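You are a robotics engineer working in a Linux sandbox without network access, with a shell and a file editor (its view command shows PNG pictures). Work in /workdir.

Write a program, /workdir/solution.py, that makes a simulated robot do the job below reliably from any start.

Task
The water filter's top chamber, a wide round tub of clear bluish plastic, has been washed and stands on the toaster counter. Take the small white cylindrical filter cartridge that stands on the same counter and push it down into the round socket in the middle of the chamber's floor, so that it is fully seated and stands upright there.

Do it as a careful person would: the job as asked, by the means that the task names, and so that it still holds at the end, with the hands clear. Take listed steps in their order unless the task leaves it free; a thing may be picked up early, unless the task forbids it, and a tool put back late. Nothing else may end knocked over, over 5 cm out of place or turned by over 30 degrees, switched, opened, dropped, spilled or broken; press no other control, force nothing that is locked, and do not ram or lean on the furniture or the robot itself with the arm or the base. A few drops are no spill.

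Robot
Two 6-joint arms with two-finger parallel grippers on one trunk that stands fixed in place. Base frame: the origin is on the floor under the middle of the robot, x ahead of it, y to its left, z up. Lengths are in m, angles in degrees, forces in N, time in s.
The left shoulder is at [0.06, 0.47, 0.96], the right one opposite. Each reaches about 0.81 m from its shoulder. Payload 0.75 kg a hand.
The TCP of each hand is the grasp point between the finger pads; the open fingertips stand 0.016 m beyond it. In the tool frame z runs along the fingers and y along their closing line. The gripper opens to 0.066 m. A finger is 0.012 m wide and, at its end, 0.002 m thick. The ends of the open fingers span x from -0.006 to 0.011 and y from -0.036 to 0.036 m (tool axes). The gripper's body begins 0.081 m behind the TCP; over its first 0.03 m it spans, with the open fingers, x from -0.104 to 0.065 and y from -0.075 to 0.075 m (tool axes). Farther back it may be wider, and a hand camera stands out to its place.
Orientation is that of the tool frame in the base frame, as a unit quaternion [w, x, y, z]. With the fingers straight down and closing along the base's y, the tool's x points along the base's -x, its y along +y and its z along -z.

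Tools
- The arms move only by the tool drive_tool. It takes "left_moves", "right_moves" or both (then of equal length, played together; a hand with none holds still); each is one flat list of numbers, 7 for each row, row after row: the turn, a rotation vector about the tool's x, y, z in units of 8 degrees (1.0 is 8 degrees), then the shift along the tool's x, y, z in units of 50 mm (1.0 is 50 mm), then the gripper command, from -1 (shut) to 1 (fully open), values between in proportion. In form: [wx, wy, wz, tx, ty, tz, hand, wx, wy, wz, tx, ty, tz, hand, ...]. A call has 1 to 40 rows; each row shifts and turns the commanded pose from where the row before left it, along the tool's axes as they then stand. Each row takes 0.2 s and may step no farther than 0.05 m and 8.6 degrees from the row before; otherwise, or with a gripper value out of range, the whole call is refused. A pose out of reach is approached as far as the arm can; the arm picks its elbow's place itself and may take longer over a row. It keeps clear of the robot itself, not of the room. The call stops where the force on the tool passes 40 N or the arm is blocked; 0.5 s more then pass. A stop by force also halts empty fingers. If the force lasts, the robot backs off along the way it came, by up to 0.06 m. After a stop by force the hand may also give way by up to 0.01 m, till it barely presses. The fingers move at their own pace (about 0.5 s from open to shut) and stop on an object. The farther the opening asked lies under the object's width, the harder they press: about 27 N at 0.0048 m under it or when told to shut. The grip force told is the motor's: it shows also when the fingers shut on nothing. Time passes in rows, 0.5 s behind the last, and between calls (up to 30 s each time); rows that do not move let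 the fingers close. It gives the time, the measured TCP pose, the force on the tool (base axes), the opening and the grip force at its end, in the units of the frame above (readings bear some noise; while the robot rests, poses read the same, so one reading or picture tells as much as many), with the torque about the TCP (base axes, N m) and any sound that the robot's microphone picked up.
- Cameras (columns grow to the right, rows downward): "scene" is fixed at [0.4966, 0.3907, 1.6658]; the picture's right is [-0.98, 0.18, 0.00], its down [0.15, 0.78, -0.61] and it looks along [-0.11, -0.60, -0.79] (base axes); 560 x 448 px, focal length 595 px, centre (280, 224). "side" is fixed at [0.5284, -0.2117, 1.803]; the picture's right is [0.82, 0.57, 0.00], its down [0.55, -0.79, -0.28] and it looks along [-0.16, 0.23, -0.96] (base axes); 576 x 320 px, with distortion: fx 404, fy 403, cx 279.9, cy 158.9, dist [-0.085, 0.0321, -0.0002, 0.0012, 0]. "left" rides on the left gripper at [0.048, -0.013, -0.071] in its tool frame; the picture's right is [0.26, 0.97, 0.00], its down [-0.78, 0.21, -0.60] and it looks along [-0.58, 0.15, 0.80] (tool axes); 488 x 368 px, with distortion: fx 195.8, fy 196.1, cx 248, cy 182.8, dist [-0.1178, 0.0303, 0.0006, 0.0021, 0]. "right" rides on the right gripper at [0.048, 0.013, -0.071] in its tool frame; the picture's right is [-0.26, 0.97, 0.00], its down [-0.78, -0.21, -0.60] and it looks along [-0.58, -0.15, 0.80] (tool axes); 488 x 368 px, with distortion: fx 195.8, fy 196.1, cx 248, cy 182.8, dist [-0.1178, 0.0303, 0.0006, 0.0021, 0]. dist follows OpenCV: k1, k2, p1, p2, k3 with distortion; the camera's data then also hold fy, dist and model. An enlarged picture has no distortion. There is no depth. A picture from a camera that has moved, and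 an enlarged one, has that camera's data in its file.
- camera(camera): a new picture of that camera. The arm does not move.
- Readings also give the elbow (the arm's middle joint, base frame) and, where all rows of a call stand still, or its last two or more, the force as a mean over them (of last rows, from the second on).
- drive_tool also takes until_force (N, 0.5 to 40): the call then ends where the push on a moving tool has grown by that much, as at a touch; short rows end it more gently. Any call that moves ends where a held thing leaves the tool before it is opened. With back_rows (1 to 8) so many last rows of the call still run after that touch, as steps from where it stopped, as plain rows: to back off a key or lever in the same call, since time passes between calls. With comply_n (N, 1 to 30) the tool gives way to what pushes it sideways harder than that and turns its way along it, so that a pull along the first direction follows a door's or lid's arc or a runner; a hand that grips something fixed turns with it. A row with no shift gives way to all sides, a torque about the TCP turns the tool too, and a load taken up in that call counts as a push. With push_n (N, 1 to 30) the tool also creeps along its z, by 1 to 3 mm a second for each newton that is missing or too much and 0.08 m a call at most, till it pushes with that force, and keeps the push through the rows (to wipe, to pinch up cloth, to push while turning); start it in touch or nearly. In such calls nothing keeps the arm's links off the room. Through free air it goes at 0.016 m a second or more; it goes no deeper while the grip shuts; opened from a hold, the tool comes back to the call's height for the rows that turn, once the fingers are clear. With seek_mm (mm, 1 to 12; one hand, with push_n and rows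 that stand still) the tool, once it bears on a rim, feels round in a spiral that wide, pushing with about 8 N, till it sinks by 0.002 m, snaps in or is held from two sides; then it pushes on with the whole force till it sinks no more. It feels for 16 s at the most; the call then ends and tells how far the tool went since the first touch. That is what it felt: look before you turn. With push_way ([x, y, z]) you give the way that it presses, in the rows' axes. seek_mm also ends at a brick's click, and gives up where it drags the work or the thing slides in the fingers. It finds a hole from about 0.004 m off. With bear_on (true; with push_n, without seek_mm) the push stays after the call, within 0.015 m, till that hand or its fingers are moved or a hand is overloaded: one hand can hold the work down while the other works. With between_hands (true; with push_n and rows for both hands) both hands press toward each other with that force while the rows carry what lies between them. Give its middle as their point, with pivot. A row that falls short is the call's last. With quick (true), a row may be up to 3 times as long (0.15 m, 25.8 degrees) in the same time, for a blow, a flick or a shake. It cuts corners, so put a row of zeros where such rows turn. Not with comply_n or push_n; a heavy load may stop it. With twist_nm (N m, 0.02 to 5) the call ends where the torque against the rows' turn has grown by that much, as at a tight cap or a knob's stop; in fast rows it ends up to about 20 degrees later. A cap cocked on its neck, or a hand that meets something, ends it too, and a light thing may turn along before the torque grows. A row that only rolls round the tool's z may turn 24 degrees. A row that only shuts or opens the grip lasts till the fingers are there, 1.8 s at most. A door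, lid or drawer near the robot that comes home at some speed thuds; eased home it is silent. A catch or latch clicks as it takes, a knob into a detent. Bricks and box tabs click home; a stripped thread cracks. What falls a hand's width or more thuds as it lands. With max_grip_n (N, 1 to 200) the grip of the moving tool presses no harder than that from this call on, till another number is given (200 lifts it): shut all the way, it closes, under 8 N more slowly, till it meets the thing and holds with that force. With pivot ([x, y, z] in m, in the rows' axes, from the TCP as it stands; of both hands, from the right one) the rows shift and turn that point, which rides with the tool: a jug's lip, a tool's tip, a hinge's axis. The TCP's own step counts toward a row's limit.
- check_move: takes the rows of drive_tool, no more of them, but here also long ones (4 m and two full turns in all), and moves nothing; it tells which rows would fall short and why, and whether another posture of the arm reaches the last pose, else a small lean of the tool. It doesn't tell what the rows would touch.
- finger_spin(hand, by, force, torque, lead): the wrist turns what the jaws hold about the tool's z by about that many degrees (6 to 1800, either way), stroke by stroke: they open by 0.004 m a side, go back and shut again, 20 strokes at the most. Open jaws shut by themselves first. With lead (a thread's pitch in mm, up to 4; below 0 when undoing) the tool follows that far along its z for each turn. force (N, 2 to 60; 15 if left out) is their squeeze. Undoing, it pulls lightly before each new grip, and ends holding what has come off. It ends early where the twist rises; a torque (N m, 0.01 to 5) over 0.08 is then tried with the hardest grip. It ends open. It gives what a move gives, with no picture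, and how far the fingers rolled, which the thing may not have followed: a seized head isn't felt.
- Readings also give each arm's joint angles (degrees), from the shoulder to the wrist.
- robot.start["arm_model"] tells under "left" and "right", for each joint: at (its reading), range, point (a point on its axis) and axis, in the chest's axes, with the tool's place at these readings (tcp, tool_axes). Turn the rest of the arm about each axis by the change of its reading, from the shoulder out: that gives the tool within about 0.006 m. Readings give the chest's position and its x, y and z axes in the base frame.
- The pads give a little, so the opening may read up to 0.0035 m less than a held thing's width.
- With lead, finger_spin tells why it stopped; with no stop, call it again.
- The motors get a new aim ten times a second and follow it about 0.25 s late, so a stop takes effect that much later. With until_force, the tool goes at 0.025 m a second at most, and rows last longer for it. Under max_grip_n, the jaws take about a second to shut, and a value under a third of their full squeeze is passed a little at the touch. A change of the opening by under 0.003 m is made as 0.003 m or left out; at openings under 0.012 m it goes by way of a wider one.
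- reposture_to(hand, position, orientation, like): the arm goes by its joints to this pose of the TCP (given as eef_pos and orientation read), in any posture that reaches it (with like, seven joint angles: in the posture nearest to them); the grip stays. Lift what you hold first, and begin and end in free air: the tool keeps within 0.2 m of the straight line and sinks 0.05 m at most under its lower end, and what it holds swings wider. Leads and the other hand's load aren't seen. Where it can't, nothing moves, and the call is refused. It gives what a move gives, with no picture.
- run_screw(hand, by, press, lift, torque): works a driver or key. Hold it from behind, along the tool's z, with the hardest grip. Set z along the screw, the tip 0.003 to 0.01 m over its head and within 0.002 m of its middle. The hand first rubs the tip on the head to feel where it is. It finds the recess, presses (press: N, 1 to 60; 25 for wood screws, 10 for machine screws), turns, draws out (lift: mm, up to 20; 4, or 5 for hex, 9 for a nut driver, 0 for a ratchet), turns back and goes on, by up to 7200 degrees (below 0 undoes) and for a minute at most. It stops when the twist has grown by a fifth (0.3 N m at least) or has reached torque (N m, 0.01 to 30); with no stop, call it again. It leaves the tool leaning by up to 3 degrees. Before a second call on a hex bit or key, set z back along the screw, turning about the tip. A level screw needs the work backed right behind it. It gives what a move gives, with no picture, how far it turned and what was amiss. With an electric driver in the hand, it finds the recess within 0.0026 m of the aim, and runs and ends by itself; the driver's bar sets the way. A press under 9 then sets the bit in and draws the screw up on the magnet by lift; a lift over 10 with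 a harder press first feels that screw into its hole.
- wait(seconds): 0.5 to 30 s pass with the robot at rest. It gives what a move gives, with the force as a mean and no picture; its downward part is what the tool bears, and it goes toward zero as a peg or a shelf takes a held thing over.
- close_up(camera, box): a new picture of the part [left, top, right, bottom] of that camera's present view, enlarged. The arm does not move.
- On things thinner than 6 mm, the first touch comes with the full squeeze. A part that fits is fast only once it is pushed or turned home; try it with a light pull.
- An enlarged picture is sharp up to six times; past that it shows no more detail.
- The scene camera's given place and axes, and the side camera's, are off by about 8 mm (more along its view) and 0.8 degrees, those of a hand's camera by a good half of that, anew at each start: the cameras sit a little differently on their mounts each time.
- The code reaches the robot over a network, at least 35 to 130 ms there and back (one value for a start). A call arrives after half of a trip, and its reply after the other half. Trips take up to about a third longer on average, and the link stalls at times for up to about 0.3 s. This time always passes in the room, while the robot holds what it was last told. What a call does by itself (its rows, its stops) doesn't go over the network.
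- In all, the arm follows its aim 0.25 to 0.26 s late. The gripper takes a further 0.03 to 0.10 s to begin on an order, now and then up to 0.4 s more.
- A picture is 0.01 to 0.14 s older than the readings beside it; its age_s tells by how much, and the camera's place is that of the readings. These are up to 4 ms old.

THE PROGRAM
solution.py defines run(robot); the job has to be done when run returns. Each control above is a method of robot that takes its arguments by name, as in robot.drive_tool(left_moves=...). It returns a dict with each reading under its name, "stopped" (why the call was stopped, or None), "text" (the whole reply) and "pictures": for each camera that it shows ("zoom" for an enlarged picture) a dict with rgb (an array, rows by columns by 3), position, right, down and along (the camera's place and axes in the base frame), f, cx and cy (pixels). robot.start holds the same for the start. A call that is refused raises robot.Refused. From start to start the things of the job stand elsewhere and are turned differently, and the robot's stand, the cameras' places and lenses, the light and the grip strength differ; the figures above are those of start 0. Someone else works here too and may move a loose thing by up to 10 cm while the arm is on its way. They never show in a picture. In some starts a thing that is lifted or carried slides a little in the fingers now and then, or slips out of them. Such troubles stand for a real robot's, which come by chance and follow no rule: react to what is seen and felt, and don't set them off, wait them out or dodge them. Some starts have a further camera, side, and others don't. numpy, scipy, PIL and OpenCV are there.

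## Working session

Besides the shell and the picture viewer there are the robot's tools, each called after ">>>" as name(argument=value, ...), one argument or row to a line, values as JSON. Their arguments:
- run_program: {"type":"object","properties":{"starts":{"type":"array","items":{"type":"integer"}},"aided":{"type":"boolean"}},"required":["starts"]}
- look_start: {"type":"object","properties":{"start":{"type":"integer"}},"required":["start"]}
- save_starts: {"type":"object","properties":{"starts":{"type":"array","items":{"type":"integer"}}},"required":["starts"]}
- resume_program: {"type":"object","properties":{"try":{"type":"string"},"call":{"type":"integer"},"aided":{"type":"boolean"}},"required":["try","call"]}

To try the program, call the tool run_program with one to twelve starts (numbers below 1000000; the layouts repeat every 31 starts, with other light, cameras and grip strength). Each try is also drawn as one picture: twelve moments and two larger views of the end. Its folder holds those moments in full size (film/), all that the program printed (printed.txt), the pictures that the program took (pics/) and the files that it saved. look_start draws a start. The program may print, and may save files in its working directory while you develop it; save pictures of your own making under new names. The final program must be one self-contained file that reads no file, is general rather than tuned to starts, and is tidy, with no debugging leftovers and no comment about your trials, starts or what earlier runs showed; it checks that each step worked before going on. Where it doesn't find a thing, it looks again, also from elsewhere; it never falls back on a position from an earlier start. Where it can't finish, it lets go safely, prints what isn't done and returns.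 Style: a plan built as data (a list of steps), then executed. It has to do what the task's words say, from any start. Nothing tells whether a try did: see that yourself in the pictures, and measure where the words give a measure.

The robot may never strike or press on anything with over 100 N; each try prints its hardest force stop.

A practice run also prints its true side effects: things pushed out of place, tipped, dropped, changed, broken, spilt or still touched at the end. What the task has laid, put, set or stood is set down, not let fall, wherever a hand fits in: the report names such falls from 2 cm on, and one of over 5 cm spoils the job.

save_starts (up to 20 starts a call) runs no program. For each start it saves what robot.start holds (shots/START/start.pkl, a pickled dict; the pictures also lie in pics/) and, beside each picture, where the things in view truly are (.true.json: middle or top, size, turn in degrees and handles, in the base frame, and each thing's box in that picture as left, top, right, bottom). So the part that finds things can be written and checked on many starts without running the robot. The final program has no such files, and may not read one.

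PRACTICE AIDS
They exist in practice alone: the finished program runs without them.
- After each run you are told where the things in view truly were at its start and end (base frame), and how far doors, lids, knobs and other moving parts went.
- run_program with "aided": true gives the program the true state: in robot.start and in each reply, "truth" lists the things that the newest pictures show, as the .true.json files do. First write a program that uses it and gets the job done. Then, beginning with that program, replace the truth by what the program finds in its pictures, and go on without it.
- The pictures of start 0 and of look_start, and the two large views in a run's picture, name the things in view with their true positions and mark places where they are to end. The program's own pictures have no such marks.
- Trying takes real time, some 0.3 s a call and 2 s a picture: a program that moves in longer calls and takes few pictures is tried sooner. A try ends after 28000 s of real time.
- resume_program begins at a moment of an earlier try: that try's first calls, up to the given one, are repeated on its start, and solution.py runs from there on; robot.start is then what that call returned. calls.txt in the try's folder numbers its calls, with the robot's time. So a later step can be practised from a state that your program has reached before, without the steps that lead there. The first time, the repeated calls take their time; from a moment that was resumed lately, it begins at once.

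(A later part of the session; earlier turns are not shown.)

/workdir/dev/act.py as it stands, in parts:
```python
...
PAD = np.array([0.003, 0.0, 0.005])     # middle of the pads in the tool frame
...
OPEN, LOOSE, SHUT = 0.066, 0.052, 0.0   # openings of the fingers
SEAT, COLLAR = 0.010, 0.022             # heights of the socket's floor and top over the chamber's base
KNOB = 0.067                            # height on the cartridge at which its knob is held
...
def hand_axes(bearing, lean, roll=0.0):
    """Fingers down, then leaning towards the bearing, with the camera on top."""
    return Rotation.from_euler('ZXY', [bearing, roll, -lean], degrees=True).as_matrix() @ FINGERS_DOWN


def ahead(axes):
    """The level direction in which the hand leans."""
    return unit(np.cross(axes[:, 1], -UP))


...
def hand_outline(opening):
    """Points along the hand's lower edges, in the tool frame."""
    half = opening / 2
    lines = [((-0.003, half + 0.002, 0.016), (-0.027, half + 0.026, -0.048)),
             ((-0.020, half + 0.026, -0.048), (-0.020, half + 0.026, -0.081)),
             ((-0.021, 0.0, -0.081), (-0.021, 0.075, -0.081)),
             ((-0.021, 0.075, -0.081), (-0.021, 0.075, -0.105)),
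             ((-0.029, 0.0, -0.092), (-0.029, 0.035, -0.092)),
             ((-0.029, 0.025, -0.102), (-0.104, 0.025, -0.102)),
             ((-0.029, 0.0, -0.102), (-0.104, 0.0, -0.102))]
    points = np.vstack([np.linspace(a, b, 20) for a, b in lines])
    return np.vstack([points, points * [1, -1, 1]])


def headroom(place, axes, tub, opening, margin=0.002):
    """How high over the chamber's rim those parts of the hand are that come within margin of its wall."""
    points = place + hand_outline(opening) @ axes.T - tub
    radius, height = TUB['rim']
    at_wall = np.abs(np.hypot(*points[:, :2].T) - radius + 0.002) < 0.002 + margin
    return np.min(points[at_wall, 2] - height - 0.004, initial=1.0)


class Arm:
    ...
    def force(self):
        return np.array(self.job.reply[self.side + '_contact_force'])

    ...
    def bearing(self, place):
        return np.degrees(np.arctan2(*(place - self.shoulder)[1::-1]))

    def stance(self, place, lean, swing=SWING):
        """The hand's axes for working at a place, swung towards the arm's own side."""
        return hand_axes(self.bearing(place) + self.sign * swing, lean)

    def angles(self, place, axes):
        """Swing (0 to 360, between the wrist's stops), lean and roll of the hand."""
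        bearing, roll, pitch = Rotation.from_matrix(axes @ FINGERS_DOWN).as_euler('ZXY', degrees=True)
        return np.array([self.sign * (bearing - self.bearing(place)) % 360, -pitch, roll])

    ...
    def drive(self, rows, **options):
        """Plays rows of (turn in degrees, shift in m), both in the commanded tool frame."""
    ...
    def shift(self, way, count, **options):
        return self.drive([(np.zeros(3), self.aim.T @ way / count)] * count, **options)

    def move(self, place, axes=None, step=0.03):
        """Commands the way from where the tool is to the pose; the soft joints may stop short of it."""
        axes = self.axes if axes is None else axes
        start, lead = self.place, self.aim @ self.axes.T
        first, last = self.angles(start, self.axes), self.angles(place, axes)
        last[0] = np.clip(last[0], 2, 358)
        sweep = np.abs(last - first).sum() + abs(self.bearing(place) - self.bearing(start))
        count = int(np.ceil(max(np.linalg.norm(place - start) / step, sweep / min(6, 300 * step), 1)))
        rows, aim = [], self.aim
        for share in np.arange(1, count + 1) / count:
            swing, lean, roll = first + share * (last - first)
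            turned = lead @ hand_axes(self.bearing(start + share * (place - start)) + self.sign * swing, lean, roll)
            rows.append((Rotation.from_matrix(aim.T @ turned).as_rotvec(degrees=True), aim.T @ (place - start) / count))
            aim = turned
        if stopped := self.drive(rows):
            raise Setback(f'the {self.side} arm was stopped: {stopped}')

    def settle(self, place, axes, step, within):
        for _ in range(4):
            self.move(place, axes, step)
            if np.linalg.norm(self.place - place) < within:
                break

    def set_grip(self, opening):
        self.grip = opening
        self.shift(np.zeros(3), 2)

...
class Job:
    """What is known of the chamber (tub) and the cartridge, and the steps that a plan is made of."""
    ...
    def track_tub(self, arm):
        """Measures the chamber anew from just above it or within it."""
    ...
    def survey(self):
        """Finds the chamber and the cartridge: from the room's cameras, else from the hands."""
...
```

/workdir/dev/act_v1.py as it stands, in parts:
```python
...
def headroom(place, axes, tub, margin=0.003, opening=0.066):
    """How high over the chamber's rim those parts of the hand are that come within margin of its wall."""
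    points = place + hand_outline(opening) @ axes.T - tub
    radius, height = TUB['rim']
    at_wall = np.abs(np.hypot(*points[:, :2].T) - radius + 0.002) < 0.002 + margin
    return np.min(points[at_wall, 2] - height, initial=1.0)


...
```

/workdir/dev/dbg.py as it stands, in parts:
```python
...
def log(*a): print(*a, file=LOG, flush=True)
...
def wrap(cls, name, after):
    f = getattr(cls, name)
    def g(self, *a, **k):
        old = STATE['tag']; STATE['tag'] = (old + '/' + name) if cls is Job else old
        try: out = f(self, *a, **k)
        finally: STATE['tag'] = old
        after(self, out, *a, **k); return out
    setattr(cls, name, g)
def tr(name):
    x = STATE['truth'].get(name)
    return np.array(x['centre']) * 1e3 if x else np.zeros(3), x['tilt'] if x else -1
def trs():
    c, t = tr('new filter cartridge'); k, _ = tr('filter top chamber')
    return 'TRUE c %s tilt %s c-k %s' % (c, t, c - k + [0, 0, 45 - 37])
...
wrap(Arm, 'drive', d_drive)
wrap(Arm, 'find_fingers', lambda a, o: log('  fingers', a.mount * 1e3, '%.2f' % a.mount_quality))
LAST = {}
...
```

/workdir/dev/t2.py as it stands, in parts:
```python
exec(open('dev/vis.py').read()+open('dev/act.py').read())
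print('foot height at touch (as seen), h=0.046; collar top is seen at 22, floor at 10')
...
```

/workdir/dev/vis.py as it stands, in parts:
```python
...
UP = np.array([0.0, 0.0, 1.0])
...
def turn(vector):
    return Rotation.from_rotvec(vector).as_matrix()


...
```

```bash
cd /workdir; sed -n '/== done enter_tub/,$p' runs/017_start1/log.txt | grep -v '^held'| cut -c1-250; echo; sed -n '/== done lift/,$p' runs/017_start0/log.txt | cut -c1-170 | head -40
```

```text
== done enter_tub t 63.1 right
  drive r n9 t65.9 [565.4   0.5 972.6] [12.1 47.  -0.6] D577 F [15.4, 17.9, 15.0] w41.4 q [ -19.   46. -158.]   
track foot [ 5.   0.5 24.4] tub [566.    1.6 905.8] [ 3.9 -0.4] gap 12.0 ri0.75 fl0.98 so0.92 bo1.00 all0.92 TRUE c [565.  10. 969.] tilt 1 c-k [ 5.  0. 22.]
  drive r n3 t67.5 [559.7  -2.1 965.5] [12.7 44.2  0.1] D578 F [-11.3, -13.6, -2.2] w41.4 q [ -18.   49. -158.]   
track foot [-1.9 -3.3 16.5] tub [565.1   2.4 906.2] [ 3.9 -0.4] gap 8.1 ri0.58 fl1.00 so0.80 bo0.20 all0.90 TRUE c [559.   7. 961.] tilt 1 c-k [-1. -3. 14.]
  drive r n3 t69.1 [562.1  -0.3 963. ] [12.7 45.4 -0.1] D577 F [15.4, 15.9, 14.7] w41.4 q [ -19.   47. -157.]   
track foot [ 1.4 -0.8 15.1] tub [565.7   2.1 906. ] [ 3.9 -0.4] gap 4.9 ri0.65 fl1.00 so0.80 bo0.90 all0.90 TRUE c [562.   9. 960.] tilt 0 c-k [ 2. -1. 13.]
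  drive r n2 t70.9 [562.8   0.1 964.2] [12.9 46.3 -0.1] D575 F [12.8, 12.4, 14.4] w41.4 q [ -20.   46. -156.]   
track foot [ 2.   0.2 16. ] tub [565.5   1.9 905.9] [ 3.9 -0.4] gap 4.9 ri0.68 fl1.00 so0.70 bo1.00 all0.91 TRUE c [562.  10. 960.] tilt 1 c-k [ 2.  0. 13.]
  drive r n2 t72.3 [561.5   0.5 963.8] [12.4 46.   0.2] D575 F [-6.2, -10.2, 7.3] w41.4 q [ -18.   46. -157.]   
track foot [ 0.8  0.4 13.9] tub [565.4   2.2 907.6] [ 3.9 -0.4] gap 3.1 ri1.00 fl0.88 so0.40 bo0.90 all0.86 TRUE c [561.  10. 960.] tilt 1 c-k [ 1.  0. 13.]
== done lower_into_socket t 72.3 right
  drive r n2 t74.0 [560.9   0.  963.8] [12.5 45.7  0.4] D575 F [-12.2, -15.4, 3.3] w51.5 q [ -18.   46. -157.]   
== done let_go t 74.0 right
  drive r n4 t75.5 [557.8  -0.  976.3] [12.9 43.5 -0.2] D584 F [-21.8, -26.2, -6.9] w51.5 q [ -17.   53. -159.]   
  drive r n3 t76.7 [560.2   1.2 992.1] [13.4 44.3  0.2] D588 F [-20.7, -24.4, -8.0] w51.5 q [ -17.   55. -159.]   
track foot None tub [565.3   2.3 906.5] [ 3.9 -0.4] gap 33.2 ri0.95 fl1.00 so1.00 bo1.00 all0.98 TRUE c [562.  11. 955.] tilt 0 c-k [2. 1. 8.]
see_cart [567.2   3.6 916.9] [-0.8 -0.3] [ 3.9 -0.4] fo0.70 se0.77 sh0.90 ne0.97 kn0.79 si0.81 all0.84 TRUE c [562.  11. 955.] tilt 0 c-k [2. 1. 8.]
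  drive r n1 t78.1 [561.3   2.3 985.4] [12.9 44.9 -0.3] D586 F [11.5, 13.1, 6.1] w51.5 q [ -18.   53. -159.]   
see_cart [567.6   4.2 917.5] [-1.3 -1. ] [ 3.9 -0.4] fo0.70 se0.76 sh0.29 ne0.90 kn0.90 si0.93 all0.79 TRUE c [562.  11. 955.] tilt 0 c-k [2. 1. 8.]
  drive r n2 t79.9 [562.8   2.7 987.8] [12.7 45.8 -0.5] D585 F [16.7, 19.9, 10.3] w20.5 q [ -18.   52. -159.]   
track foot [ 0.   1.5 11.3] tub [566.    1.7 906.4] [ 3.9 -0.4] gap 28.3 ri0.97 fl0.96 so0.60 bo0.50 all0.97 TRUE c [561.  11. 956.] tilt 0 c-k [1. 1. 9.]
== done hold_knob t 79.9 right
== done lower_into_socket t 79.9 right
  drive r n40 t87.5 [570.1   6.8 987.5] [12.4 52.7  0.6] D572 F [5.1, 4.5, 1.3] w20.3 q [ -23.   39. -153.] stopped in row 31 (right hand): the force on the tool passed its limit at 40 N (the readings are from after the stop); the commanded pose is n
track foot [ 0.8  1.6 12.5] tub [570.8   4.  905.8] [ 3.9 -0.4] gap 19.4 ri1.00 fl0.98 so0.80 bo0.70 all0.99 TRUE c [566.  16. 956.] tilt 3 c-k [3. 3. 9.]
== done press t 87.5 right
  drive r n2 t89.8 [569.7   6.  987.3] [12.3 52.7  0.3] D571 F [-3.4, -5.6, -1.9] w52.5 q [ -23.   39. -153.]   
== done let_go t 89.8 right
  drive r n5 t91.5 [ 569.9    5.2 1023.8] [12.5 52.   0. ] D584 F [-13.0, -14.0, -8.1] w52.5 q [ -20.   47. -158.]   
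  drive r n8 t93.7 [ 539.1  -11.5 1083.9] [12.8 52.3  0.3] D575 F [21.1, 23.2, 6.9] w52.5 q [ -19.   51. -158.]   
  drive r n2 t95.1 [ 538.8  -11.8 1082.9] [12.8 52.2  0.1] D575 F [21.5, 24.0, 7.6] w65.9 q [ -20.   51. -158.]   
== done withdraw t 95.1 right
track foot None tub [569.8   4.2 905.4] [ 3.9 -0.4] gap 86.4 ri1.00 fl0.75 so0.89 bo1.00 all0.89 TRUE c [564.  14. 955.] tilt 0 c-k [1. 1. 8.]
see_cart [570.    4.5 920. ] [-1.   0.2] [ 3.9 -0.4] fo1.00 se0.84 sh0.59 ne0.81 kn0.90 si0.95 all0.86 TRUE c [564.  14. 955.] tilt 0 c-k [1. 1. 8.]
== done inspect t 95.1 right
  drive r n13 t98.9 [ 287.  -451.  1178.2] [24.2 52.8  2.6] D353 F [7.5, 1.7, 8.4] w65.9 q [ -48.   81. -120.]   

== done lift t 53.3 right
  drive r n13 t56.7 [ 457.7  -55.9 1090.2] [13.3 45.9 -0.8] D506 F [-11.9, -15.2, -9.9] w41.5 q [ -15.   42. -155.]   
held h38.9 [ 1.  -0.5  1. ] lean 44.5 roll 0.4 fo0.10 se0.92 sh0.94 ne0.96 kn0.92 si0.60 all0.90 TRUE c [ 470.  -56. 1076.] tilt 0 c-k [ -90. -116.  129.]
  drive r n10 t59.5 [457.7 -50.1 988.3] [12.8 45.3 -0.1] D466 F [2.3, 2.9, 5.1] w41.5 q [ -20.   26. -148.]   
held h39.8 [ 1.1 -1.1  1. ] lean 44.6 roll 0.2 fo0.10 se1.00 sh1.00 ne0.96 kn0.97 si0.70 all0.94 TRUE c [469. -49. 973.] tilt 1 c-k [ -91. -109.   26.]
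  drive r n6 t61.5 [459.4 -52.3 961.7] [12.8 45.2 -0.3] D457 F [-1.3, 1.9, 9.4] w41.5 q [ -24.   22. -144.]   
held h39.1 [ 1.1 -0.7  1.1] lean 44.5 roll 0.2 fo0.10 se1.00 sh1.00 ne0.87 kn0.94 si0.70 all0.92 TRUE c [471. -52. 948.] tilt 0 c-k [ -89. -112.    1.]
  drive r n2 t62.7 [460.  -52.  961.3] [12.6 45.7 -0.3] D456 F [1.4, 3.0, 13.5] w41.5 q [ -25.   21. -143.]   
  drive r n2 t63.8 [459.5 -52.4 961.6] [12.6 45.2 -0.3] D457 F [-3.9, -4.6, 1.1] w41.5 q [ -24.   22. -144.]   
  drive r n2 t65.0 [459.5 -53.8 960.6] [13.1 44.8 -0.3] D457 F [-0.6, -2.1, 2.5] w52.4 q [ -24.   22. -144.]   
== done let_go t 65.0 right
== done set_down t 65.0 right
  drive r n9 t67.4 [ 460.1  -54.3 1017. ] [13.5 42.2 -1.1] D486 F [-0.4, -1.1, -9.3] w52.4 q [ -16.   36. -153.]   
  drive r n3 t68.6 [ 459.2  -52.6 1044.8] [13.  44.4 -0.4] D491 F [-0.7, -0.7, -8.8] w52.4 q [ -15.   37. -154.]   
  drive r n8 t70.8 [ 428.3  -72.2 1114.5] [14.  45.9  0.1] D493 F [10.7, 12.8, 3.8] w52.4 q [ -14.   44. -155.]   
  drive r n2 t72.0 [ 427.8  -72.1 1114.8] [14.1 46.   0.1] D493 F [9.9, 10.8, 2.6] w66.0 q [ -14.   44. -154.]   
== done withdraw t 72.0 right
Traceback (most recent call last):
  File "solution.py", line 956, in run
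    try: _run(Spy(robot))
         ~~~~^^^^^^^^^^^^
  File "solution.py", line 884, in run
    step(arm)
    ~~~~^^^^^
  File "solution.py", line 912, in g
    try: out = f(self, *a, **k)
               ~^^^^^^^^^^^^^^^
  File "solution.py", line 707, in sight_tub
    self.bring_up(arm)
    ~~~~~~~~~~~~~^^^^^
  File "solution.py", line 636, in bring_up
    self.park(other)
    ~~~~~~~~~^^^^^^^
  File "solution.py", line 630, in park
    arm.move(home, arm.axes if abs(lean) < 10 else arm.stance(home, lean, max(swing, 25)), 0.04)
    ~~~~~~~~^^^^^^^^^^^^^^^^^^^^^^^^^^^^^^^^^^^^^^^^^^^^^^^^^^^^^^^^^^^^^^^^^^^^^^^^^^^^^^^^^^^^
  File "solution.py", line 480, in move
    if stopped := self.drive(rows):
                  ~~~~~~~~~~^^^^^^
  File "solution.py", line 912, in g
```

```bash
cd /workdir; sed -n '/== done let_go/,$p' runs/017_start13/log.txt | cut -c1-260
```

```text
== done let_go t 63.2 right
  drive r n6 t65.1 [504.  -36.2 974.4] [13.1 37.9 -0.3] D530 F [17.8, 18.6, 2.7] w51.8 q [ -16.   44. -155.]   
  drive r n3 t66.3 [503.8 -36.9 994.4] [13.4 40.1 -0.2] D529 F [12.6, 14.9, 0.6] w51.8 q [ -18.   43. -154.]   
track foot None tub [509.6 -34.8 910.8] [0.5 0.9] gap 37.9 ri0.94 fl1.00 so0.50 all0.98 TRUE c [510. -42. 955.] tilt 0 c-k [ 0. -2.  8.]
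see_cart [509.4 -37.1 922.4] [-1.1  0. ] [0.5 0.9] se0.95 sh0.95 ne0.76 kn0.93 si1.00 all0.90 TRUE c [510. -42. 955.] tilt 0 c-k [ 0. -2.  8.]
  drive r n1 t67.8 [503.8 -37.7 992.9] [12.9 40.   0.1] D528 F [16.2, 19.9, 2.4] w51.8 q [ -17.   43. -156.]   
see_cart [509.4 -37.6 922.4] [-1.   0.3] [0.5 0.9] se0.95 sh0.75 ne0.94 kn0.88 si1.00 all0.90 TRUE c [510. -42. 955.] tilt 0 c-k [ 0. -2.  8.]
  drive r n1 t69.2 [503.4 -39.  991.2] [12.8 40.   0.1] D526 F [15.9, 20.5, 2.0] w51.8 q [ -17.   42. -156.]   
see_cart [508.7 -37.5 922.2] [-0.7  0.2] [0.5 0.9] se0.76 sh0.86 ne1.00 kn0.86 si1.00 all0.89 TRUE c [510. -42. 955.] tilt 0 c-k [ 0. -2.  8.]
  drive r n2 t70.9 [504.1 -40.5 994.6] [13.  40.5  0.3] D525 F [10.9, 13.2, 1.3] w22.1 q [ -17.   42. -155.]   
held h69.7 [ 0.6 -0.8  0.5] lean 39.6 roll -0.3 se1.00 sh1.00 ne0.96 kn1.00 si0.82 all0.97 TRUE c [511. -43. 956.] tilt 1 c-k [ 1. -3.  9.]
track foot [-0.1 -3.6 12. ] tub [509.5 -34.5 911. ] [0.5 0.9] gap 37.2 ri0.94 fl1.00 so0.10 all0.98 TRUE c [511. -43. 956.] tilt 1 c-k [ 1. -3.  9.]
== done hold_knob t 70.9 right
== done lower_into_socket t 70.9 right
  drive r n40 t78.2 [508.5 -35.4 994.1] [12.  48.2  1.5] D506 F [-5.2, -6.2, -0.1] w21.8 q [ -23.   30. -149.] stopped in row 31 (right hand): the force on the tool changed by as much as was asked; the commanded pose now lies on the row's line, as far along as
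held h69.0 [-0.3 -0.1 -0.4] lean 52.2 roll -1.4 fo0.80 se0.60 sh0.50 ne0.85 kn0.97 si0.50 all0.83 TRUE c [515. -39. 957.] tilt 5 c-k [ 5.  1. 10.]
track foot [ 1.6 -1.4 12.9] tub [508.2 -33.2 911.2] [0.5 0.9] gap 25.6 ri0.82 fl1.00 so0.70 bo0.70 all0.92 TRUE c [515. -39. 957.] tilt 5 c-k [ 5.  1. 10.]
== done press t 78.2 right
  drive r n2 t80.6 [508.6 -35.8 994.4] [12.  48.2  1.4] D506 F [-2.7, -4.7, -1.6] w51.8 q [ -23.   30. -149.]   
== done let_go t 80.6 right
  drive r n5 t82.3 [ 509.4  -33.6 1019.3] [12.1 46.5  1.3] D522 F [-4.2, -4.3, -7.8] w51.8 q [ -19.   36. -154.]   
  drive r n2 t83.3 [ 508.9  -35.5 1035.9] [12.  48.1  1.2] D522 F [11.9, 12.9, 1.2] w51.8 q [ -20.   37. -154.]   
  drive r n8 t85.6 [ 478.7  -54.8 1102.6] [12.5 48.8  2. ] D519 F [12.7, 14.1, 2.5] w51.8 q [ -17.   43. -156.]   
  drive r n2 t86.8 [ 478.3  -55.3 1102.1] [12.5 48.7  1.9] D519 F [12.0, 13.8, 2.7] w65.8 q [ -17.   44. -156.]   
== done withdraw t 86.8 right
track foot None tub [510.5 -35.5 912.5] [0.5 0.9] gap 98.9 ri1.00 fl0.75 so0.75 bo0.70 all0.87 TRUE c [511. -40. 955.] tilt 0 c-k [1. 0. 8.]
see_cart [510.7 -36.5 927. ] [-1.3 -0.4] [0.5 0.9] fo1.00 se0.77 sh0.62 ne0.75 kn0.90 si0.91 all0.83 TRUE c [511. -40. 955.] tilt 0 c-k [1. 0. 8.]
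== done inspect t 86.8 right
  drive r n12 t90.6 [ 285.1 -451.4 1171.4] [24.1 49.3  1.9] D354 F [4.8, 3.5, 7.9] w65.8 q [ -42.   79. -123.]   
```

```bash
cd /workdir; sed -n '1,/== done enter_tub/p' runs/017_start1/log.txt | cut -c1-175 | sed 's/ q \[.*//; s/ fo[0-9].* all/ all/; s/ ri[0-9].* all/ all/; s/ se[0-9].* all/ all/'; grep -n until_force runs/017_start1/calls.txt | cut -c1-100;  grep -n until_force runs/017_start13/calls.txt | cut -c1-100; head -3 runs/017_start1/calls.txt | cut -c1-200
```

```text
room [569.9  -7.5 910. ] [ 588.7 -272.8  910. ]
  drive r n32 t9.8 [ 298.7 -331.3 1167. ] [25.8 -0.3 -1.1] D493 F [-9.6, -5.8, -11.5] w65.9
  drive r n6 t11.7 [ 303.6 -324.6 1228.1] [24.8 29.1 -0.1] D486 F [7.5, 5.6, 12.8] w65.9
  drive r n10 t14.3 [ 418.1  -98.7 1133.7] [17.3 58.1 -0.5] D454 F [-8.6, -12.4, -6.4] w65.9
  fingers [2.3 1.9 8.2] 1.00
see_tub [569.4   3.2 907.9] [4.8 0.2] all0.96 TRUE [560.  10. 955.]
== done sight_tub t 14.3 right
== done survey t 14.3
  drive r n9 t17.6 [ 493.2 -265.4 1086.8] [24.6 45.5  0.6] D448 F [-3.8, -2.6, -2.4] w65.9
  fingers [2.3 1.9 8.2] 1.00
see_cart [ 587.2 -286.3  911.1] [ 0.8 -0.1] [ 4.7 -0.6] all0.75 TRUE c [ 588. -281.  947.] tilt 0 c-k [  28. -291.    0.]
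  drive r n1 t19.0 [ 495.  -281.4 1080.2] [25.4 44.7 -0.1] D446 F [11.1, 7.1, 3.0] w65.9
  fingers [2.3 1.9 8.2] 1.00
see_cart [ 586.  -286.3  910.7] [ 0.3 -0.2] [ 4.4 -0.9] all0.75 TRUE c [ 588. -281.  947.] tilt 0 c-k [  28. -291.    0.]
  drive r n5 t21.0 [ 527.1 -286.5 1040.1] [23.8 45.6  0.3] D442 F [1.5, 2.6, 6.9] w65.9
  fingers [2.3 1.9 8.2] 1.00
see_cart [ 588.7 -287.3  910.4] [0.  0.1] [ 4.5 -0.9] all0.78 TRUE c [ 588. -281.  947.] tilt 0 c-k [  28. -291.    0.]
  drive r n5 t23.1 [ 560.3 -290.3  999.4] [21.8 44.2 -0.2] D452 F [-14.5, -6.4, -2.0] w65.9
  fingers [2.3 1.9 8.2] 1.00
see_cart [ 662.  -255.9  907.4] [-0.6 -0.5] [ 4.  -0.3] all0.75 TRUE c [ 664. -250.  947.] tilt 0 c-k [ 104. -260.    0.]
  drive r n4 t26.0 [ 563.8 -288.8 1018.7] [21.3 42.7 -1.4] D467 F [-3.6, -2.4, -9.4] w65.9
  drive r n2 t27.0 [ 561.5 -290.5 1029.7] [21.6 43.  -1. ] D468 F [-1.4, -2.3, -9.0] w65.9
  drive r n8 t29.2 [ 523.9 -287.6 1096.3] [23.5 44.  -0.6] D474 F [-0.1, -0.8, -9.3] w65.9
  drive r n2 t30.3 [ 561.  -257.1 1092.7] [24.9 46.2  0.7] D502 F [-13.5, -8.7, -7.0] w65.9
  fingers [2.3 1.9 8.2] 1.00
see_cart [ 661.5 -254.1  911.2] [0.5 0.3] [ 4.3 -0.8] all0.79 TRUE c [ 664. -250.  947.] tilt 0 c-k [ 104. -260.    0.]
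  drive r n7 t32.8 [ 604.7 -249.2 1031.3] [23.3 44.9 -0.1] D516 F [-17.6, -9.6, -3.5] w65.9
  fingers [2.3 1.9 8.2] 1.00
see_cart [ 664.2 -255.2  909.7] [0.2 0.1] [ 4.4 -1. ] all0.79 TRUE c [ 664. -250.  947.] tilt 0 c-k [ 104. -260.    0.]
  drive r n4 t34.6 [ 637.9 -255.8 1007.2] [21.7 45.1  0. ] D530 F [-19.3, -9.0, -3.0] w65.9
  fingers [2.3 1.9 8.2] 1.00
see_cart [ 665.6 -256.6  909.7] [ 0.5 -0. ] [ 4.3 -1.5] all0.90 TRUE c [ 664. -250.  947.] tilt 0 c-k [ 104. -260.    0.]
  drive r n4 t36.5 [ 655.8 -256.5  974.9] [20.9 44.8  0. ] D536 F [-21.6, -9.6, -0.7] w65.9
  fingers [2.3 1.9 8.2] 1.00
see_cart [ 666.6 -257.1  908.6] [ 0.3 -0.1] [ 4.3 -1.8] all0.90 TRUE c [ 664. -250.  947.] tilt 0 c-k [ 104. -260.    0.]
  drive r n3 t38.1 [ 663.5 -255.9  959.1] [20.7 46.   0.5] D536 F [5.0, 3.9, 6.4] w65.9
see_cart [ 667.  -258.2  908.2] [-0.2  0.4] [ 4.3 -1.8] all0.93 TRUE c [ 664. -250.  947.] tilt 0 c-k [ 104. -260.    0.]
  drive r n1 t39.4 [ 661.2 -258.   951.6] [20.9 45.2  0.2] D534 F [6.4, 3.6, 6.2] w65.9
see_cart [ 666.5 -258.1  908. ] [-0.   0.3] [ 4.3 -1.8] all0.93 TRUE c [ 664. -250.  947.] tilt 0 c-k [ 104. -260.    0.]
  drive r n2 t41.6 [ 661.1 -258.4  950.5] [20.8 45.2  0.1] D533 F [-5.9, -3.4, 3.6] w41.4
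held h41.0 [ 0.2 -0.8  0.2] lean 45.3 roll -0.1 all0.93 TRUE c [ 663. -252.  948.] tilt 0 c-k [ 103. -262.    1.]
== done pick t 41.6 right 45 0.04215937956643398
  drive r n3 t43.0 [ 660.1 -259.3  959. ] [20.8 43.6 -0.7] D539 F [-15.2, -8.0, -5.9] w41.4
  drive r n2 t44.1 [ 661.1 -259.2  961.3] [20.9 43.9 -0.7] D541 F [-2.3, -1.7, -7.6] w41.4
  drive r n2 t45.1 [ 662.3 -257.8  972.1] [20.9 44.9 -0. ] D541 F [11.7, 5.6, -4.9] w41.4
held h40.0 [ 0.2 -0.8  0.2] lean 45.2 roll 0.1 all0.90 TRUE c [ 665. -252.  971.] tilt 0 c-k [ 105. -262.   24.]
  drive r n9 t47.8 [ 664.5 -256.6 1092.5] [21.  46.5  1. ] D584 F [-21.0, -11.9, -12.7] w41.4
  drive r n2 t48.8 [ 662.6 -257.2 1078.4] [20.9 45.4  0.2] D580 F [14.3, 7.3, 7.5] w41.4
held h41.2 [ 0.2 -0.7  0.2] lean 45.4 roll -0.3 all0.88 TRUE c [ 666. -252. 1076.] tilt 1 c-k [ 106. -262.  129.]
== done lift t 48.8 right
  drive r n20 t53.7 [ 437.5  -71.  1069.7] [13.4 44.2 -1. ] D501 F [13.4, 15.1, 2.2] w41.4
held h41.7 [ 0.8 -0.6  0.8] lean 45.5 roll -0.0 all0.83 TRUE c [ 436.  -60. 1065.] tilt 3 c-k [-124.  -70.  118.]
see_tub [562.9   7.7 906.4] [ 3.9 -0.4] all0.96 TRUE [560.  10. 955.]
== done carry_to_tub t 53.7 right
  drive r n11 t57.0 [ 500.3  -27.9 1076.4] [11.2 46.6  0.9] D554 F [-16.6, -19.2, -10.7] w41.4
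held h40.9 [ 0.7 -0.9  0.7] lean 45.3 roll 0.1 all0.90 TRUE c [ 500.  -17. 1073.] tilt 2 c-k [-60. -27. 126.]
track foot [-59.8 -29.5 127.8] tub [564.9   4.7 906.4] [ 3.9 -0.4] gap 71.7 all0.99 TRUE c [ 500.  -17. 1073.] tilt 2 c-k [-60. -27. 126.]
  drive r n9 t59.9 [ 543.    -7.1 1027. ] [13.2 45.3  0.1] D580 F [-21.0, -24.1, -11.3] w41.4
held h41.2 [ 0.4 -0.8  0.4] lean 45.4 roll 0.0 all0.91 TRUE c [ 543.    3. 1023.] tilt 0 c-k [-17.  -7.  76.]
track foot [-17.6  -8.1  78.3] tub [565.3   2.9 906.1] [ 3.9 -0.4] gap 41.6 all0.99 TRUE c [ 543.    3. 1023.] tilt 0 c-k [-17.  -7.  76.]
  drive r n4 t61.7 [ 561.     0.3 1004.6] [12.9 45.3 -0.3] D589 F [-24.6, -24.5, -9.8] w41.4
held h41.3 [ 0.6 -0.5  0.6] lean 45.3 roll 0.1 all0.93 TRUE c [ 561.   10. 1001.] tilt 0 c-k [ 1.  0. 54.]
track foot [ 0.  -0.2 55.8] tub [565.4   2.4 906.2] [ 3.9 -0.4] gap 46.2 all0.99 TRUE c [ 561.   10. 1001.] tilt 0 c-k [ 1.  0. 54.]
  drive r n2 t63.1 [562.5   0.5 990.3] [12.3 45.2  0. ] D585 F [8.0, 8.9, 6.3] w41.4
held h41.6 [ 0.8 -0.8  0.8] lean 45.4 roll 0.2 all0.91 TRUE c [563.  10. 986.] tilt 0 c-k [ 3.  0. 39.]
track foot [ 1.4 -0.  41.3] tub [565.2   2.3 906.1] [ 3.9 -0.4] gap 32.3 all0.94 TRUE c [563.  10. 986.] tilt 0 c-k [ 3.  0. 39.]
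== done enter_tub t 63.1 right
1 0.1 s camera
2 0.2 s camera
3 0.4 s camera
```

```bash
cd /workdir; python3 - <<'E'
s=open('dev/act.py').read()
def rep(a,b):
    global s
    assert s.count(a)==1,(s.count(a),a)
    s=s.replace(a,b)
a=s.index("        sweep = np.abs(last - first)");b=s.index("        if stopped := self.drive(rows):")
s=s[:a]+'''        for count in itertools.count(int(np.linalg.norm(place - start) / step) + 1):
            aims = [self.aim]
            for share in np.arange(1, count + 1) / count:
                swing, lean, roll = first + share * (last - first)
                aims.append(lead @ hand_axes(self.bearing(start + share * (place - start)) + self.sign * swing, lean, roll))
            turns = Rotation.from_matrix([a.T @ b for a, b in zip(aims, aims[1:])]).as_rotvec(degrees=True)
            if np.linalg.norm(turns, axis=1).max() < min(7, 300 * step):
                break
        rows = [(turned, aim.T @ (place - start) / count) for turned, aim in zip(turns, aims)]
'''+s[b:]
open('dev/act.py','w').write(s)
s=open('dev/vis.py').read()
s="import itertools\n"+s
open('dev/vis.py','w').write(s)
s=open('dev/dbg.py').read()
s=s.replace("wrap(Arm, 'find_fingers', lambda a, o: log('  fingers', a.mount * 1e3, '%.2f' % a.mount_quality))","def d_fing(a, o):\n    if getattr(a, '_q', None) != a.mount_quality: log('  fingers', a.mount * 1e3, '%.2f' % a.mount_quality)\n    a._q = a.mount_quality\nwrap(Arm, 'find_fingers', d_fing)")
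open('dev/dbg.py','w').write(s)
E
cat > dev/exp5.py <<'E'


def run(robot):
    job = Job(robot)
    job.survey()
    arm = job.arms[0]
    job.cartridge = None
    for opening, leans in ((0.042, (40, 46, 52, 58)), (0.02, (52, 58)), (0.052, (46, 52))):
        arm.set_grip(opening)
        for lean in leans:
            axes = arm.stance(job.tub, lean)
            for h in (0.12, 0.05 + (lean - 40) * 0.0017 + 0.012):
                arm.settle(job.tub + h * UP - axes @ PAD, axes, 0.012, 0.003)
                job.track_tub(arm)
            out = []
            for _ in range(10):
                arm.shift(-0.005 * UP, 1)
                out.append(((arm.place + arm.axes @ PAD - job.tub)[2] * 1e3, arm.force[2], arm.angles(arm.place, arm.axes)[1], 1e3 * headroom(arm.place, arm.axes, job.tub, arm.opening)))
                if len(out) > 3 and out[-3][0] - out[-1][0] < 2: break
            job.track_tub(arm)
            log('PROBE', opening, lean, 'pad', (arm.place + arm.axes @ PAD - job.tub) * 1e3, ' | '.join('%.1f F%.0f l%.1f g%.1f' % o for o in out[-6:]))
            arm.settle(arm.place + 0.04 * UP, axes, 0.012, 0.01)
E
cat dev/vis.py dev/act.py dev/exp5.py dev/dbg.py > solution.py
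```

```text
(no output)
```

>>> run_program(
  starts=[15],
)

```text
start 15: the program ran to its end; ended at 125 s after 145 calls; force stops 0; side effects: none; picture: runs/018_start15/film.png
truly, at the start (base frame, m): new filter cartridge middle [0.498, -0.314, 0.947], turned -52.0 degrees; filter cartridge socket top [0.51, -0.04, 0.918], turned 180.0 degrees; microwave door middle [0.542, 0.544, 0.995], turned to 0.0 degrees (shut 0.0, open 92.0); microwave door release button middle [0.53, 0.301, 0.895], slid to -0.0 (shut 0.0, open 0.002); filter top chamber middle [0.51, -0.04, 0.955], turned 180.0 degrees
truly, at the end (base frame, m): new filter cartridge middle [0.498, -0.314, 0.947], turned -52.0 degrees; filter cartridge socket top [0.506, -0.04, 0.918], turned -178.0 degrees; filter top chamber middle [0.506, -0.04, 0.955], turned -178.0 degrees; toaster cancel button middle [0.651, 0.116, 0.995], slid to -0.0 (shut 0.0, open 0.002); toaster shade dial middle [0.647, 0.152, 0.96], turned to 100.0 degrees (shut 0.0, open 200.0); cutlery drawer middle [0.579, -0.098, 0.75], slid to 0.0 (shut 0.0, open 0.417); toaster lever middle [0.737, 0.152, 1.027], slid to -0.0 (shut 0.0, open 0.055); microwave door middle [0.542, 0.544, 0.995], turned to 0.0 degrees (shut 0.0, open 92.0); microwave three minute button middle [0.53, 0.275, 1.021], slid to -0.0 (shut 0.0, open 0.002); microwave six minute button middle [0.53, 0.275, 0.998], slid to -0.0 (shut 0.0, open 0.002); microwave four minute button middle [0.53, 0.327, 0.998], slid to -0.0 (shut 0.0, open 0.002); microwave plus sixty seconds button middle [0.53, 0.275, 0.974], slid to -0.0 (shut 0.0, open 0.002); microwave two minute button middle [0.53, 0.301, 1.021], slid to -0.0 (shut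 0.0, open 0.002); small food tub middle [0.81, 0.032, 0.934], turned -175.0 degrees; microwave start button middle [0.53, 0.275, 0.946], slid to -0.0 (shut 0.0, open 0.002); toaster middle [0.775, 0.152, 1.001], turned -90.0 degrees
truly, parts that move: microwave door turns from 0 (shut) to 92 (open) degrees: 0 at the start, 0 to 0 on the way, 0 at the end; microwave door release button slides from 0 (shut) to 2 (open) mm: -0 at the start, -0 to -0 on the way, -0 at the end; toaster cancel button slides from 0 (shut) to 2 (open) mm: -0 at the start, -0 to -0 on the way, -0 at the end; microwave four minute button slides from 0 (shut) to 2 (open) mm: -0 at the start, -0 to -0 on the way, -0 at the end; microwave two minute button slides from 0 (shut) to 2 (open) mm: -0 at the start, -0 to -0 on the way, -0 at the end; microwave five minute button slides from 0 (shut) to 2 (open) mm: -0 at the start, -0 to -0 on the way, -0 at the end; microwave plus ten seconds button slides from 0 (shut) to 2 (open) mm: -0 at the start, -0 to -0 on the way, -0 at the end; microwave three minute button slides from 0 (shut) to 2 (open) mm: -0 at the start, -0 to -0 on the way, -0 at the end
```

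```bash
cd /workdir; grep PROBE runs/018_start15/log.txt; grep track runs/018_start15/log.txt | cut -c1-110
```

```text
PROBE 0.042 40 pad [ 5.2  0.8 46. ] 60.4 F6 l41.1 g15.0 | 55.1 F6 l41.1 g9.6 | 50.5 F7 l41.2 g5.1 | 45.3 F6 l41.1 g-0.2 | 45.0 F12 l41.6 g-0.7 | 45.5 F16 l42.2 g-1.2
PROBE 0.042 46 pad [ 6.5  0.6 56.1] 68.0 F4 l45.9 g16.2 | 65.6 F5 l46.2 g13.7 | 59.9 F6 l46.2 g8.1 | 56.4 F7 l46.5 g4.1 | 56.0 F11 l47.0 g3.1 | 56.1 F12 l47.5 g2.3
PROBE 0.042 52 pad [ 2.1  0.3 67.4] 78.7 F7 l52.3 g15.9 | 73.2 F7 l52.3 g11.5 | 68.5 F6 l52.3 g5.7 | 66.9 F10 l52.7 g4.6 | 67.3 F13 l53.2 g4.2
PROBE 0.042 58 pad [ 4.1  1.5 78.4] 89.4 F4 l57.8 g17.1 | 85.4 F6 l58.0 g13.7 | 81.8 F6 l58.2 g9.9 | 77.1 F6 l58.3 g5.9 | 77.4 F10 l58.8 g5.5 | 78.4 F12 l59.3 g5.8
PROBE 0.02 52 pad [ 3.9 -0.4 67.9] 81.4 F6 l52.3 g20.9 | 76.2 F5 l52.3 g15.8 | 71.3 F6 l52.3 g10.8 | 66.8 F8 l52.4 g6.1 | 67.6 F10 l52.9 g6.3 | 67.9 F12 l53.3 g6.1
PROBE 0.02 58 pad [ 3.7  1.7 78.3] 89.1 F5 l58.0 g19.3 | 86.2 F6 l58.2 g16.0 | 82.3 F7 l58.3 g12.0 | 77.3 F6 l58.3 g7.0 | 77.6 F11 l58.9 g6.3 | 78.2 F14 l59.5 g5.7
PROBE 0.052 46 pad [ 3.9 -2.1 57.5] 67.5 F7 l46.1 g13.0 | 62.6 F6 l46.2 g6.7 | 58.3 F7 l46.2 g2.4 | 56.5 F11 l46.6 g0.1 | 57.3 F16 l47.1 g1.2
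PROBE 0.052 52 pad [ 3.6  0.6 67.9] 75.8 F4 l51.6 g10.9 | 73.9 F6 l52.0 g9.4 | 69.4 F7 l51.9 g5.9 | 66.3 F9 l52.3 g2.5 | 67.1 F11 l52.8 g2.5 | 67.8 F15 l53.4 g2.4
track foot None tub [510.2 -37.  911.2] [3.1 1.8] gap 72.3 ri0.95 fl0.98 so1.00 bo0.88 all0.96 TRUE c [0. 0. 0
track foot None tub [508.1 -36.3 910.5] [3.1 1.8] gap 26.1 ri0.74 fl0.98 so1.00 bo1.00 all0.95 TRUE c [0. 0. 0
track foot None tub [507.8 -34.9 910. ] [3.1 1.8] gap -0.7 ri0.00 fl1.00 so0.76 bo0.81 all0.89 TRUE c [0. 0. 0
track foot None tub [508.2 -37.3 910.7] [3.1 1.8] gap 66.6 ri0.94 fl1.00 so1.00 bo0.86 all0.95 TRUE c [0. 0. 0
track foot None tub [506.5 -36.5 911.2] [3.1 1.8] gap 15.6 ri0.62 fl0.97 so0.93 bo1.00 all0.90 TRUE c [0. 0. 0
track foot None tub [506.  -36.1 911.2] [3.1 1.8] gap 2.4 ri0.64 fl0.95 so0.81 bo0.96 all0.89 TRUE c [0. 0. 0.
track foot None tub [504.3 -38.5 910.6] [3.1 1.8] gap 60.7 ri0.91 fl0.96 so1.00 bo0.91 all0.94 TRUE c [0. 0. 0
track foot None tub [503.1 -37.4 910.9] [3.1 1.8] gap 18.3 ri0.90 fl0.96 so0.96 bo1.00 all0.95 TRUE c [0. 0. 0
track foot None tub [503.2 -36.4 910.9] [3.1 1.8] gap 3.2 ri0.65 fl0.96 so0.88 bo1.00 all0.89 TRUE c [0. 0. 0.
track foot None tub [503.2 -37.  910.6] [3.1 1.8] gap 46.8 ri1.00 fl0.95 so1.00 bo1.00 all0.99 TRUE c [0. 0. 0
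track foot None tub [502.4 -36.2 910.6] [3.1 1.8] gap 17.4 ri0.87 fl0.98 so0.93 bo1.00 all0.94 TRUE c [0. 0. 0
track foot None tub [502.  -35.7 910.7] [3.1 1.8] gap 5.7 ri0.98 fl1.00 so0.78 bo1.00 all0.95 TRUE c [0. 0. 0.
track foot None tub [504.6 -37.6 910.5] [3.1 1.8] gap 61.6 ri0.93 fl1.00 so1.00 bo0.82 all0.95 TRUE c [0. 0. 0
track foot None tub [503.7 -36.9 910.9] [3.1 1.8] gap 23.7 ri0.88 fl1.00 so0.92 bo1.00 all0.95 TRUE c [0. 0. 0
track foot None tub [503.1 -36.7 910.9] [3.1 1.8] gap 6.0 ri0.53 fl1.00 so0.90 bo0.92 all0.84 TRUE c [0. 0. 0.
track foot None tub [503.6 -36.6 911. ] [3.1 1.8] gap 49.9 ri1.00 fl0.97 so1.00 bo0.94 all0.98 TRUE c [0. 0. 0
track foot None tub [502.9 -35.8 910.7] [3.1 1.8] gap 22.4 ri0.91 fl0.98 so0.83 bo1.00 all0.93 TRUE c [0. 0. 0
track foot None tub [502.7 -35.1 910.6] [3.1 1.8] gap 5.8 ri0.98 fl0.96 so0.79 bo1.00 all0.95 TRUE c [0. 0. 0.
track foot None tub [505.2 -37.4 910.7] [3.1 1.8] gap 66.1 ri0.94 fl0.94 so1.00 bo0.75 all0.92 TRUE c [0. 0. 0
track foot None tub [503.6 -36.7 910.9] [3.1 1.8] gap 17.7 ri0.82 fl1.00 so1.00 bo1.00 all0.97 TRUE c [0. 0. 0
track foot None tub [503.3 -35.7 910.7] [3.1 1.8] gap 0.2 ri0.47 fl0.98 so0.88 bo1.00 all0.91 TRUE c [0. 0. 0.
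track foot None tub [504.2 -36.4 910.7] [3.1 1.8] gap 54.0 ri0.92 fl0.98 so1.00 bo0.84 all0.94 TRUE c [0. 0. 0
track foot None tub [503.1 -35.4 911. ] [3.1 1.8] gap 13.5 ri0.73 fl0.98 so1.00 bo1.00 all0.92 TRUE c [0. 0. 0
track foot None tub [503.4 -34.4 910.9] [3.1 1.8] gap 1.5 ri0.74 fl1.00 so0.94 bo1.00 all0.93 TRUE c [0. 0. 0.
```

```bash
cd /workdir; awk '$2>78 && $2<89' runs/017_start1/calls.txt; awk '$2>70 && $2<79' runs/017_start13/calls.txt; python3 - <<'E'
s=open('dev/act.py').read()
def rep(a,b):
    global s
    assert s.count(a)==1,(s.count(a),a)
    s=s.replace(a,b)
rep("""             ((-0.021, 0.0, -0.081), (-0.021, 0.075, -0.081)),
""","""             ((-0.025, 0.052, -0.06), (-0.025, 0.052, -0.09)),
             ((-0.021, 0.0, -0.081), (-0.021, 0.075, -0.081)),
""")
rep(" - height - 0.004, initial"," - height, initial")
rep("SEAT, COLLAR = 0.010, 0.022 ","SEAT, COLLAR = 0.011, 0.024 ")
open('dev/act.py','w').write(s)
exec(open('dev/vis.py').read()+s)
for op in (0.02,0.042,0.052):
  print([round(1e3*headroom(np.array([0.003,0,z*1e-3])-hand_axes(0,th)@PAD,hand_axes(0,th),np.zeros(3),op),1) for th,z in ((41.1,45),(46.5,56),(52.5,66.8),(58.3,77.2))])
E
cat > dev/exp6.py <<'E'


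def run(robot):
    job = Job(robot)
    arm = job.arms[0]
    arm.grip = SHUT
    p0, a0 = arm.place, arm.axes
    way = ahead(a0)
    log('START', arm.force, job.reply['right_wrist_torque'])
    for k in range(12):
        n = 4
        rows = []
        aim = arm.aim
        for i in range(n):
            t = np.array([0, -0.09 * 10 / n, 0])
            rows.append((t, aim.T @ (-0.01 * UP - 0.0011 * way) / n))
            aim = aim @ turn(np.radians(t))
        st = arm.drive(rows)
        robot.camera(camera='right')
        log('PUSH', k, (arm.place - p0) * 1e3, 'fw %.1f' % ((arm.place - p0) @ way * 1e3), arm.angles(arm.place, arm.axes), arm.force, job.reply['right_wrist_torque'], trs(), tr('filter top chamber')[0], st)
        if st: break
    log(job.reply['text'])
    arm.set_grip(LOOSE)
    arm.shift(0.08 * UP - 0.03 * way, 8)
E
cat dev/vis.py dev/act.py dev/exp6.py dev/dbg.py > solution.py
```

```text
79 78.1 s drive_tool
80 78.2 s close_up
81 79.9 s drive_tool
82 80.2 s close_up
83 80.8 s camera
84 87.5 s drive_tool
85 87.6 s close_up
86 88.2 s camera
67 70.9 s drive_tool
68 71.0 s close_up
69 71.3 s camera
70 78.2 s drive_tool
71 78.3 s close_up
72 78.9 s camera
[np.float64(1.0), np.float64(0.2), np.float64(0.9), np.float64(1.7)]
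[np.float64(1.0), np.float64(0.2), np.float64(0.9), np.float64(1.7)]
[np.float64(1.0), np.float64(0.2), np.float64(0.9), np.float64(1.7)]
```

>>> resume_program(
  try="017_start1",
  call=83,
  aided=true,
)

```text
start 1: the program ran to its end; ended at 95 s after 16 calls; force stops 1, the hardest at 40 N; side effects: none; picture: runs/019_start1/film.png
truly, at the start (base frame, m): new filter cartridge middle [0.588, -0.281, 0.947], turned 131.0 degrees; filter cartridge socket top [0.56, 0.01, 0.918], turned 180.0 degrees; microwave popcorn button middle [0.58, 0.377, 1.045], slid to -0.0 (shut 0.0, open 0.002); microwave one minute button middle [0.58, 0.377, 1.021], slid to -0.0 (shut 0.0, open 0.002); microwave four minute button middle [0.58, 0.377, 0.998], slid to -0.0 (shut 0.0, open 0.002); microwave plus ten seconds button middle [0.58, 0.377, 0.974], slid to -0.0 (shut 0.0, open 0.002); microwave door middle [0.592, 0.594, 0.995], turned to 0.0 degrees (shut 0.0, open 92.0)
truly, at the end (base frame, m): new filter cartridge middle [0.561, 0.011, 0.955], turned 163.0 degrees; filter cartridge socket top [0.56, 0.01, 0.918], turned 180.0 degrees; filter top chamber middle [0.56, 0.01, 0.955], turned 180.0 degrees; toaster cancel button middle [0.701, 0.166, 0.995], slid to -0.0 (shut 0.0, open 0.002); toaster shade dial middle [0.697, 0.202, 0.96], turned to 100.0 degrees (shut 0.0, open 200.0); cutlery drawer middle [0.629, -0.048, 0.75], slid to 0.0 (shut 0.0, open 0.417); microwave popcorn button middle [0.58, 0.377, 1.045], slid to -0.0 (shut 0.0, open 0.002); toaster lever middle [0.787, 0.202, 1.027], slid to -0.0 (shut 0.0, open 0.055); microwave one minute button middle [0.58, 0.377, 1.021], slid to -0.0 (shut 0.0, open 0.002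); microwave six minute button middle [0.58, 0.325, 0.998], slid to -0.0 (shut 0.0, open 0.002); microwave four minute button middle [0.58, 0.377, 0.998], slid to -0.0 (shut 0.0, open 0.002); microwave plus sixty seconds button middle [0.58, 0.325, 0.974], slid to -0.0 (shut 0.0, open 0.002); microwave five minute button middle [0.58, 0.351, 0.998], slid to -0.0 (shut 0.0, open 0.002); microwave start button middle [0.58, 0.325, 0.946], slid to -0.0 (shut 0.0, open 0.002); lid middle [0.86, 0.082, 0.956], turned -175.0 degrees; microwave plus ten seconds button middle [0.58, 0.377, 0.974], slid to -0.0 (shut 0.0, open 0.002)
truly, parts that move: microwave popcorn button slides from 0 (shut) to 2 (open) mm: -0 at the start, -0 to -0 on the way, -0 at the end; microwave one minute button slides from 0 (shut) to 2 (open) mm: -0 at the start, -0 to -0 on the way, -0 at the end; microwave four minute button slides from 0 (shut) to 2 (open) mm: -0 at the start, -0 to -0 on the way, -0 at the end; microwave plus ten seconds button slides from 0 (shut) to 2 (open) mm: -0 at the start, -0 to -0 on the way, -0 at the end; microwave door turns from 0 (shut) to 92 (open) degrees: 0 at the start, 0 to 0 on the way, 0 at the end; toaster cancel button slides from 0 (shut) to 2 (open) mm: -0 at the start, -0 to -0 on the way, -0 at the end; toaster shade dial turns from 0 (shut) to 200 (open) degrees: 100 at the start, 100 to 100 on the way, 100 at the end; cutlery drawer slides from 0 (shut) to 417 (open) mm: 0 at the start, 0 to 0 on the way, 0 at the end
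```

```bash
cd /workdir; grep -v '^  drive' runs/019_start1/log.txt | cut -c1-420
```

```text
START [15.1 16.7  9.7] [-0.24, 0.29, -0.1]
PUSH 0 [-0.1  0.   0. ] fw -0.1 [12.7 43.7 -3.7] [13.3 15.9 13.3] [-0.38, 0.22, -0.06] TRUE c [561.  11. 956.] tilt 0 c-k [1. 1. 9.] [560.  10. 955.] None
PUSH 1 [-0.2 -0.1  0. ] fw -0.2 [12.5 44.  -3.7] [-1.9 -1.2  7.2] [0.24, -0.6, 0.17] TRUE c [561.  11. 956.] tilt 0 c-k [1. 1. 9.] [560.  10. 955.] None
PUSH 2 [-0.5 -0.3  0. ] fw -0.6 [12.4 44.1 -3.6] [ 7.   9.7 14.5] [-0.28, -0.28, -0.06] TRUE c [561.  11. 956.] tilt 0 c-k [1. 1. 9.] [560.  10. 955.] None
PUSH 3 [-0.5 -0.5  0.1] fw -0.7 [12.4 44.3 -3.5] [-2.  -2.1 14.9] [-0.1, -0.55, 0.12] TRUE c [561.  11. 956.] tilt 0 c-k [1. 1. 9.] [560.  10. 955.] None
PUSH 4 [-0.5 -0.3  0.1] fw -0.6 [12.3 44.4 -3.4] [ -9.9 -11.4  14. ] [0.11, -0.87, 0.23] TRUE c [561.  11. 955.] tilt 0 c-k [1. 1. 8.] [560.  10. 955.] None
PUSH 5 [ 0.  -0.1 -0.2] fw -0.1 [12.4 44.6 -3.3] [-6.3 -6.7 -3.2] [0.23, -0.28, 0.11] TRUE c [561.  11. 956.] tilt 0 c-k [1. 1. 9.] [560.  10. 955.] stopped in row 4 (right hand): the force on the tool passed its limit at 40 N (the readings are from after the stop); the commanded pose is now the measured one
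time: 90.6
left_eef_pos: [0.3007, 0.4695, 1.1671]
left_orientation: [-0.007, 0.0, 1.0, 0.002]
left_contact_force: [-1.1, 0.2, -0.1]
left_wrist_torque: [-0.01, 0.02, -0.01]
left_gripper_width: 0.0659
left_gripper_force: 0.0
left_joint angles: [0.3, -18.4, 0.0, 88.2, -0.2, 111.0, 0.2]
left_elbow: [0.0219, 0.4699, 1.2631]
right_eef_pos: [0.563, 0.0028, 0.9875]
right_orientation: [-0.075, 0.889, 0.257, 0.373]
right_contact_force: [-6.3, -6.7, -3.2]
right_wrist_torque: [0.23, -0.28, 0.11]
right_gripper_width: 0.0205
right_gripper_force: 33.2
right_joint angles: [47.1, 45.7, 0.0, 43.8, -18.2, 49.0, -158.4]
right_elbow: [0.2339, -0.282, 1.1271]
right joints allow a turn about the tool's z of: [330.0, -10.0]
chest position: [0.0, 0.0, 0.9601]
chest axes: [[1.0, 0.0, 0.0], [0.0, 1.0, 0.0], [0.0, 0.0, 1.0]]
stops so far: 1, the hardest at 40 N
stopped in row 4 (right hand): the force on the tool passed its limit at 40 N (the readings are from after the stop); the commanded pose is now the measured one
```

```bash
cd /workdir; sed -i 's/-0.09 \* 10/-0.13 * 10/; s/0.0011 \* way/0.0022 * way/' dev/exp6.py; sed -i "s/    log(job.reply\['text'\])//" dev/exp6.py; cat dev/vis.py dev/act.py dev/exp6.py dev/dbg.py > solution.py
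```

```text
(no output)
```

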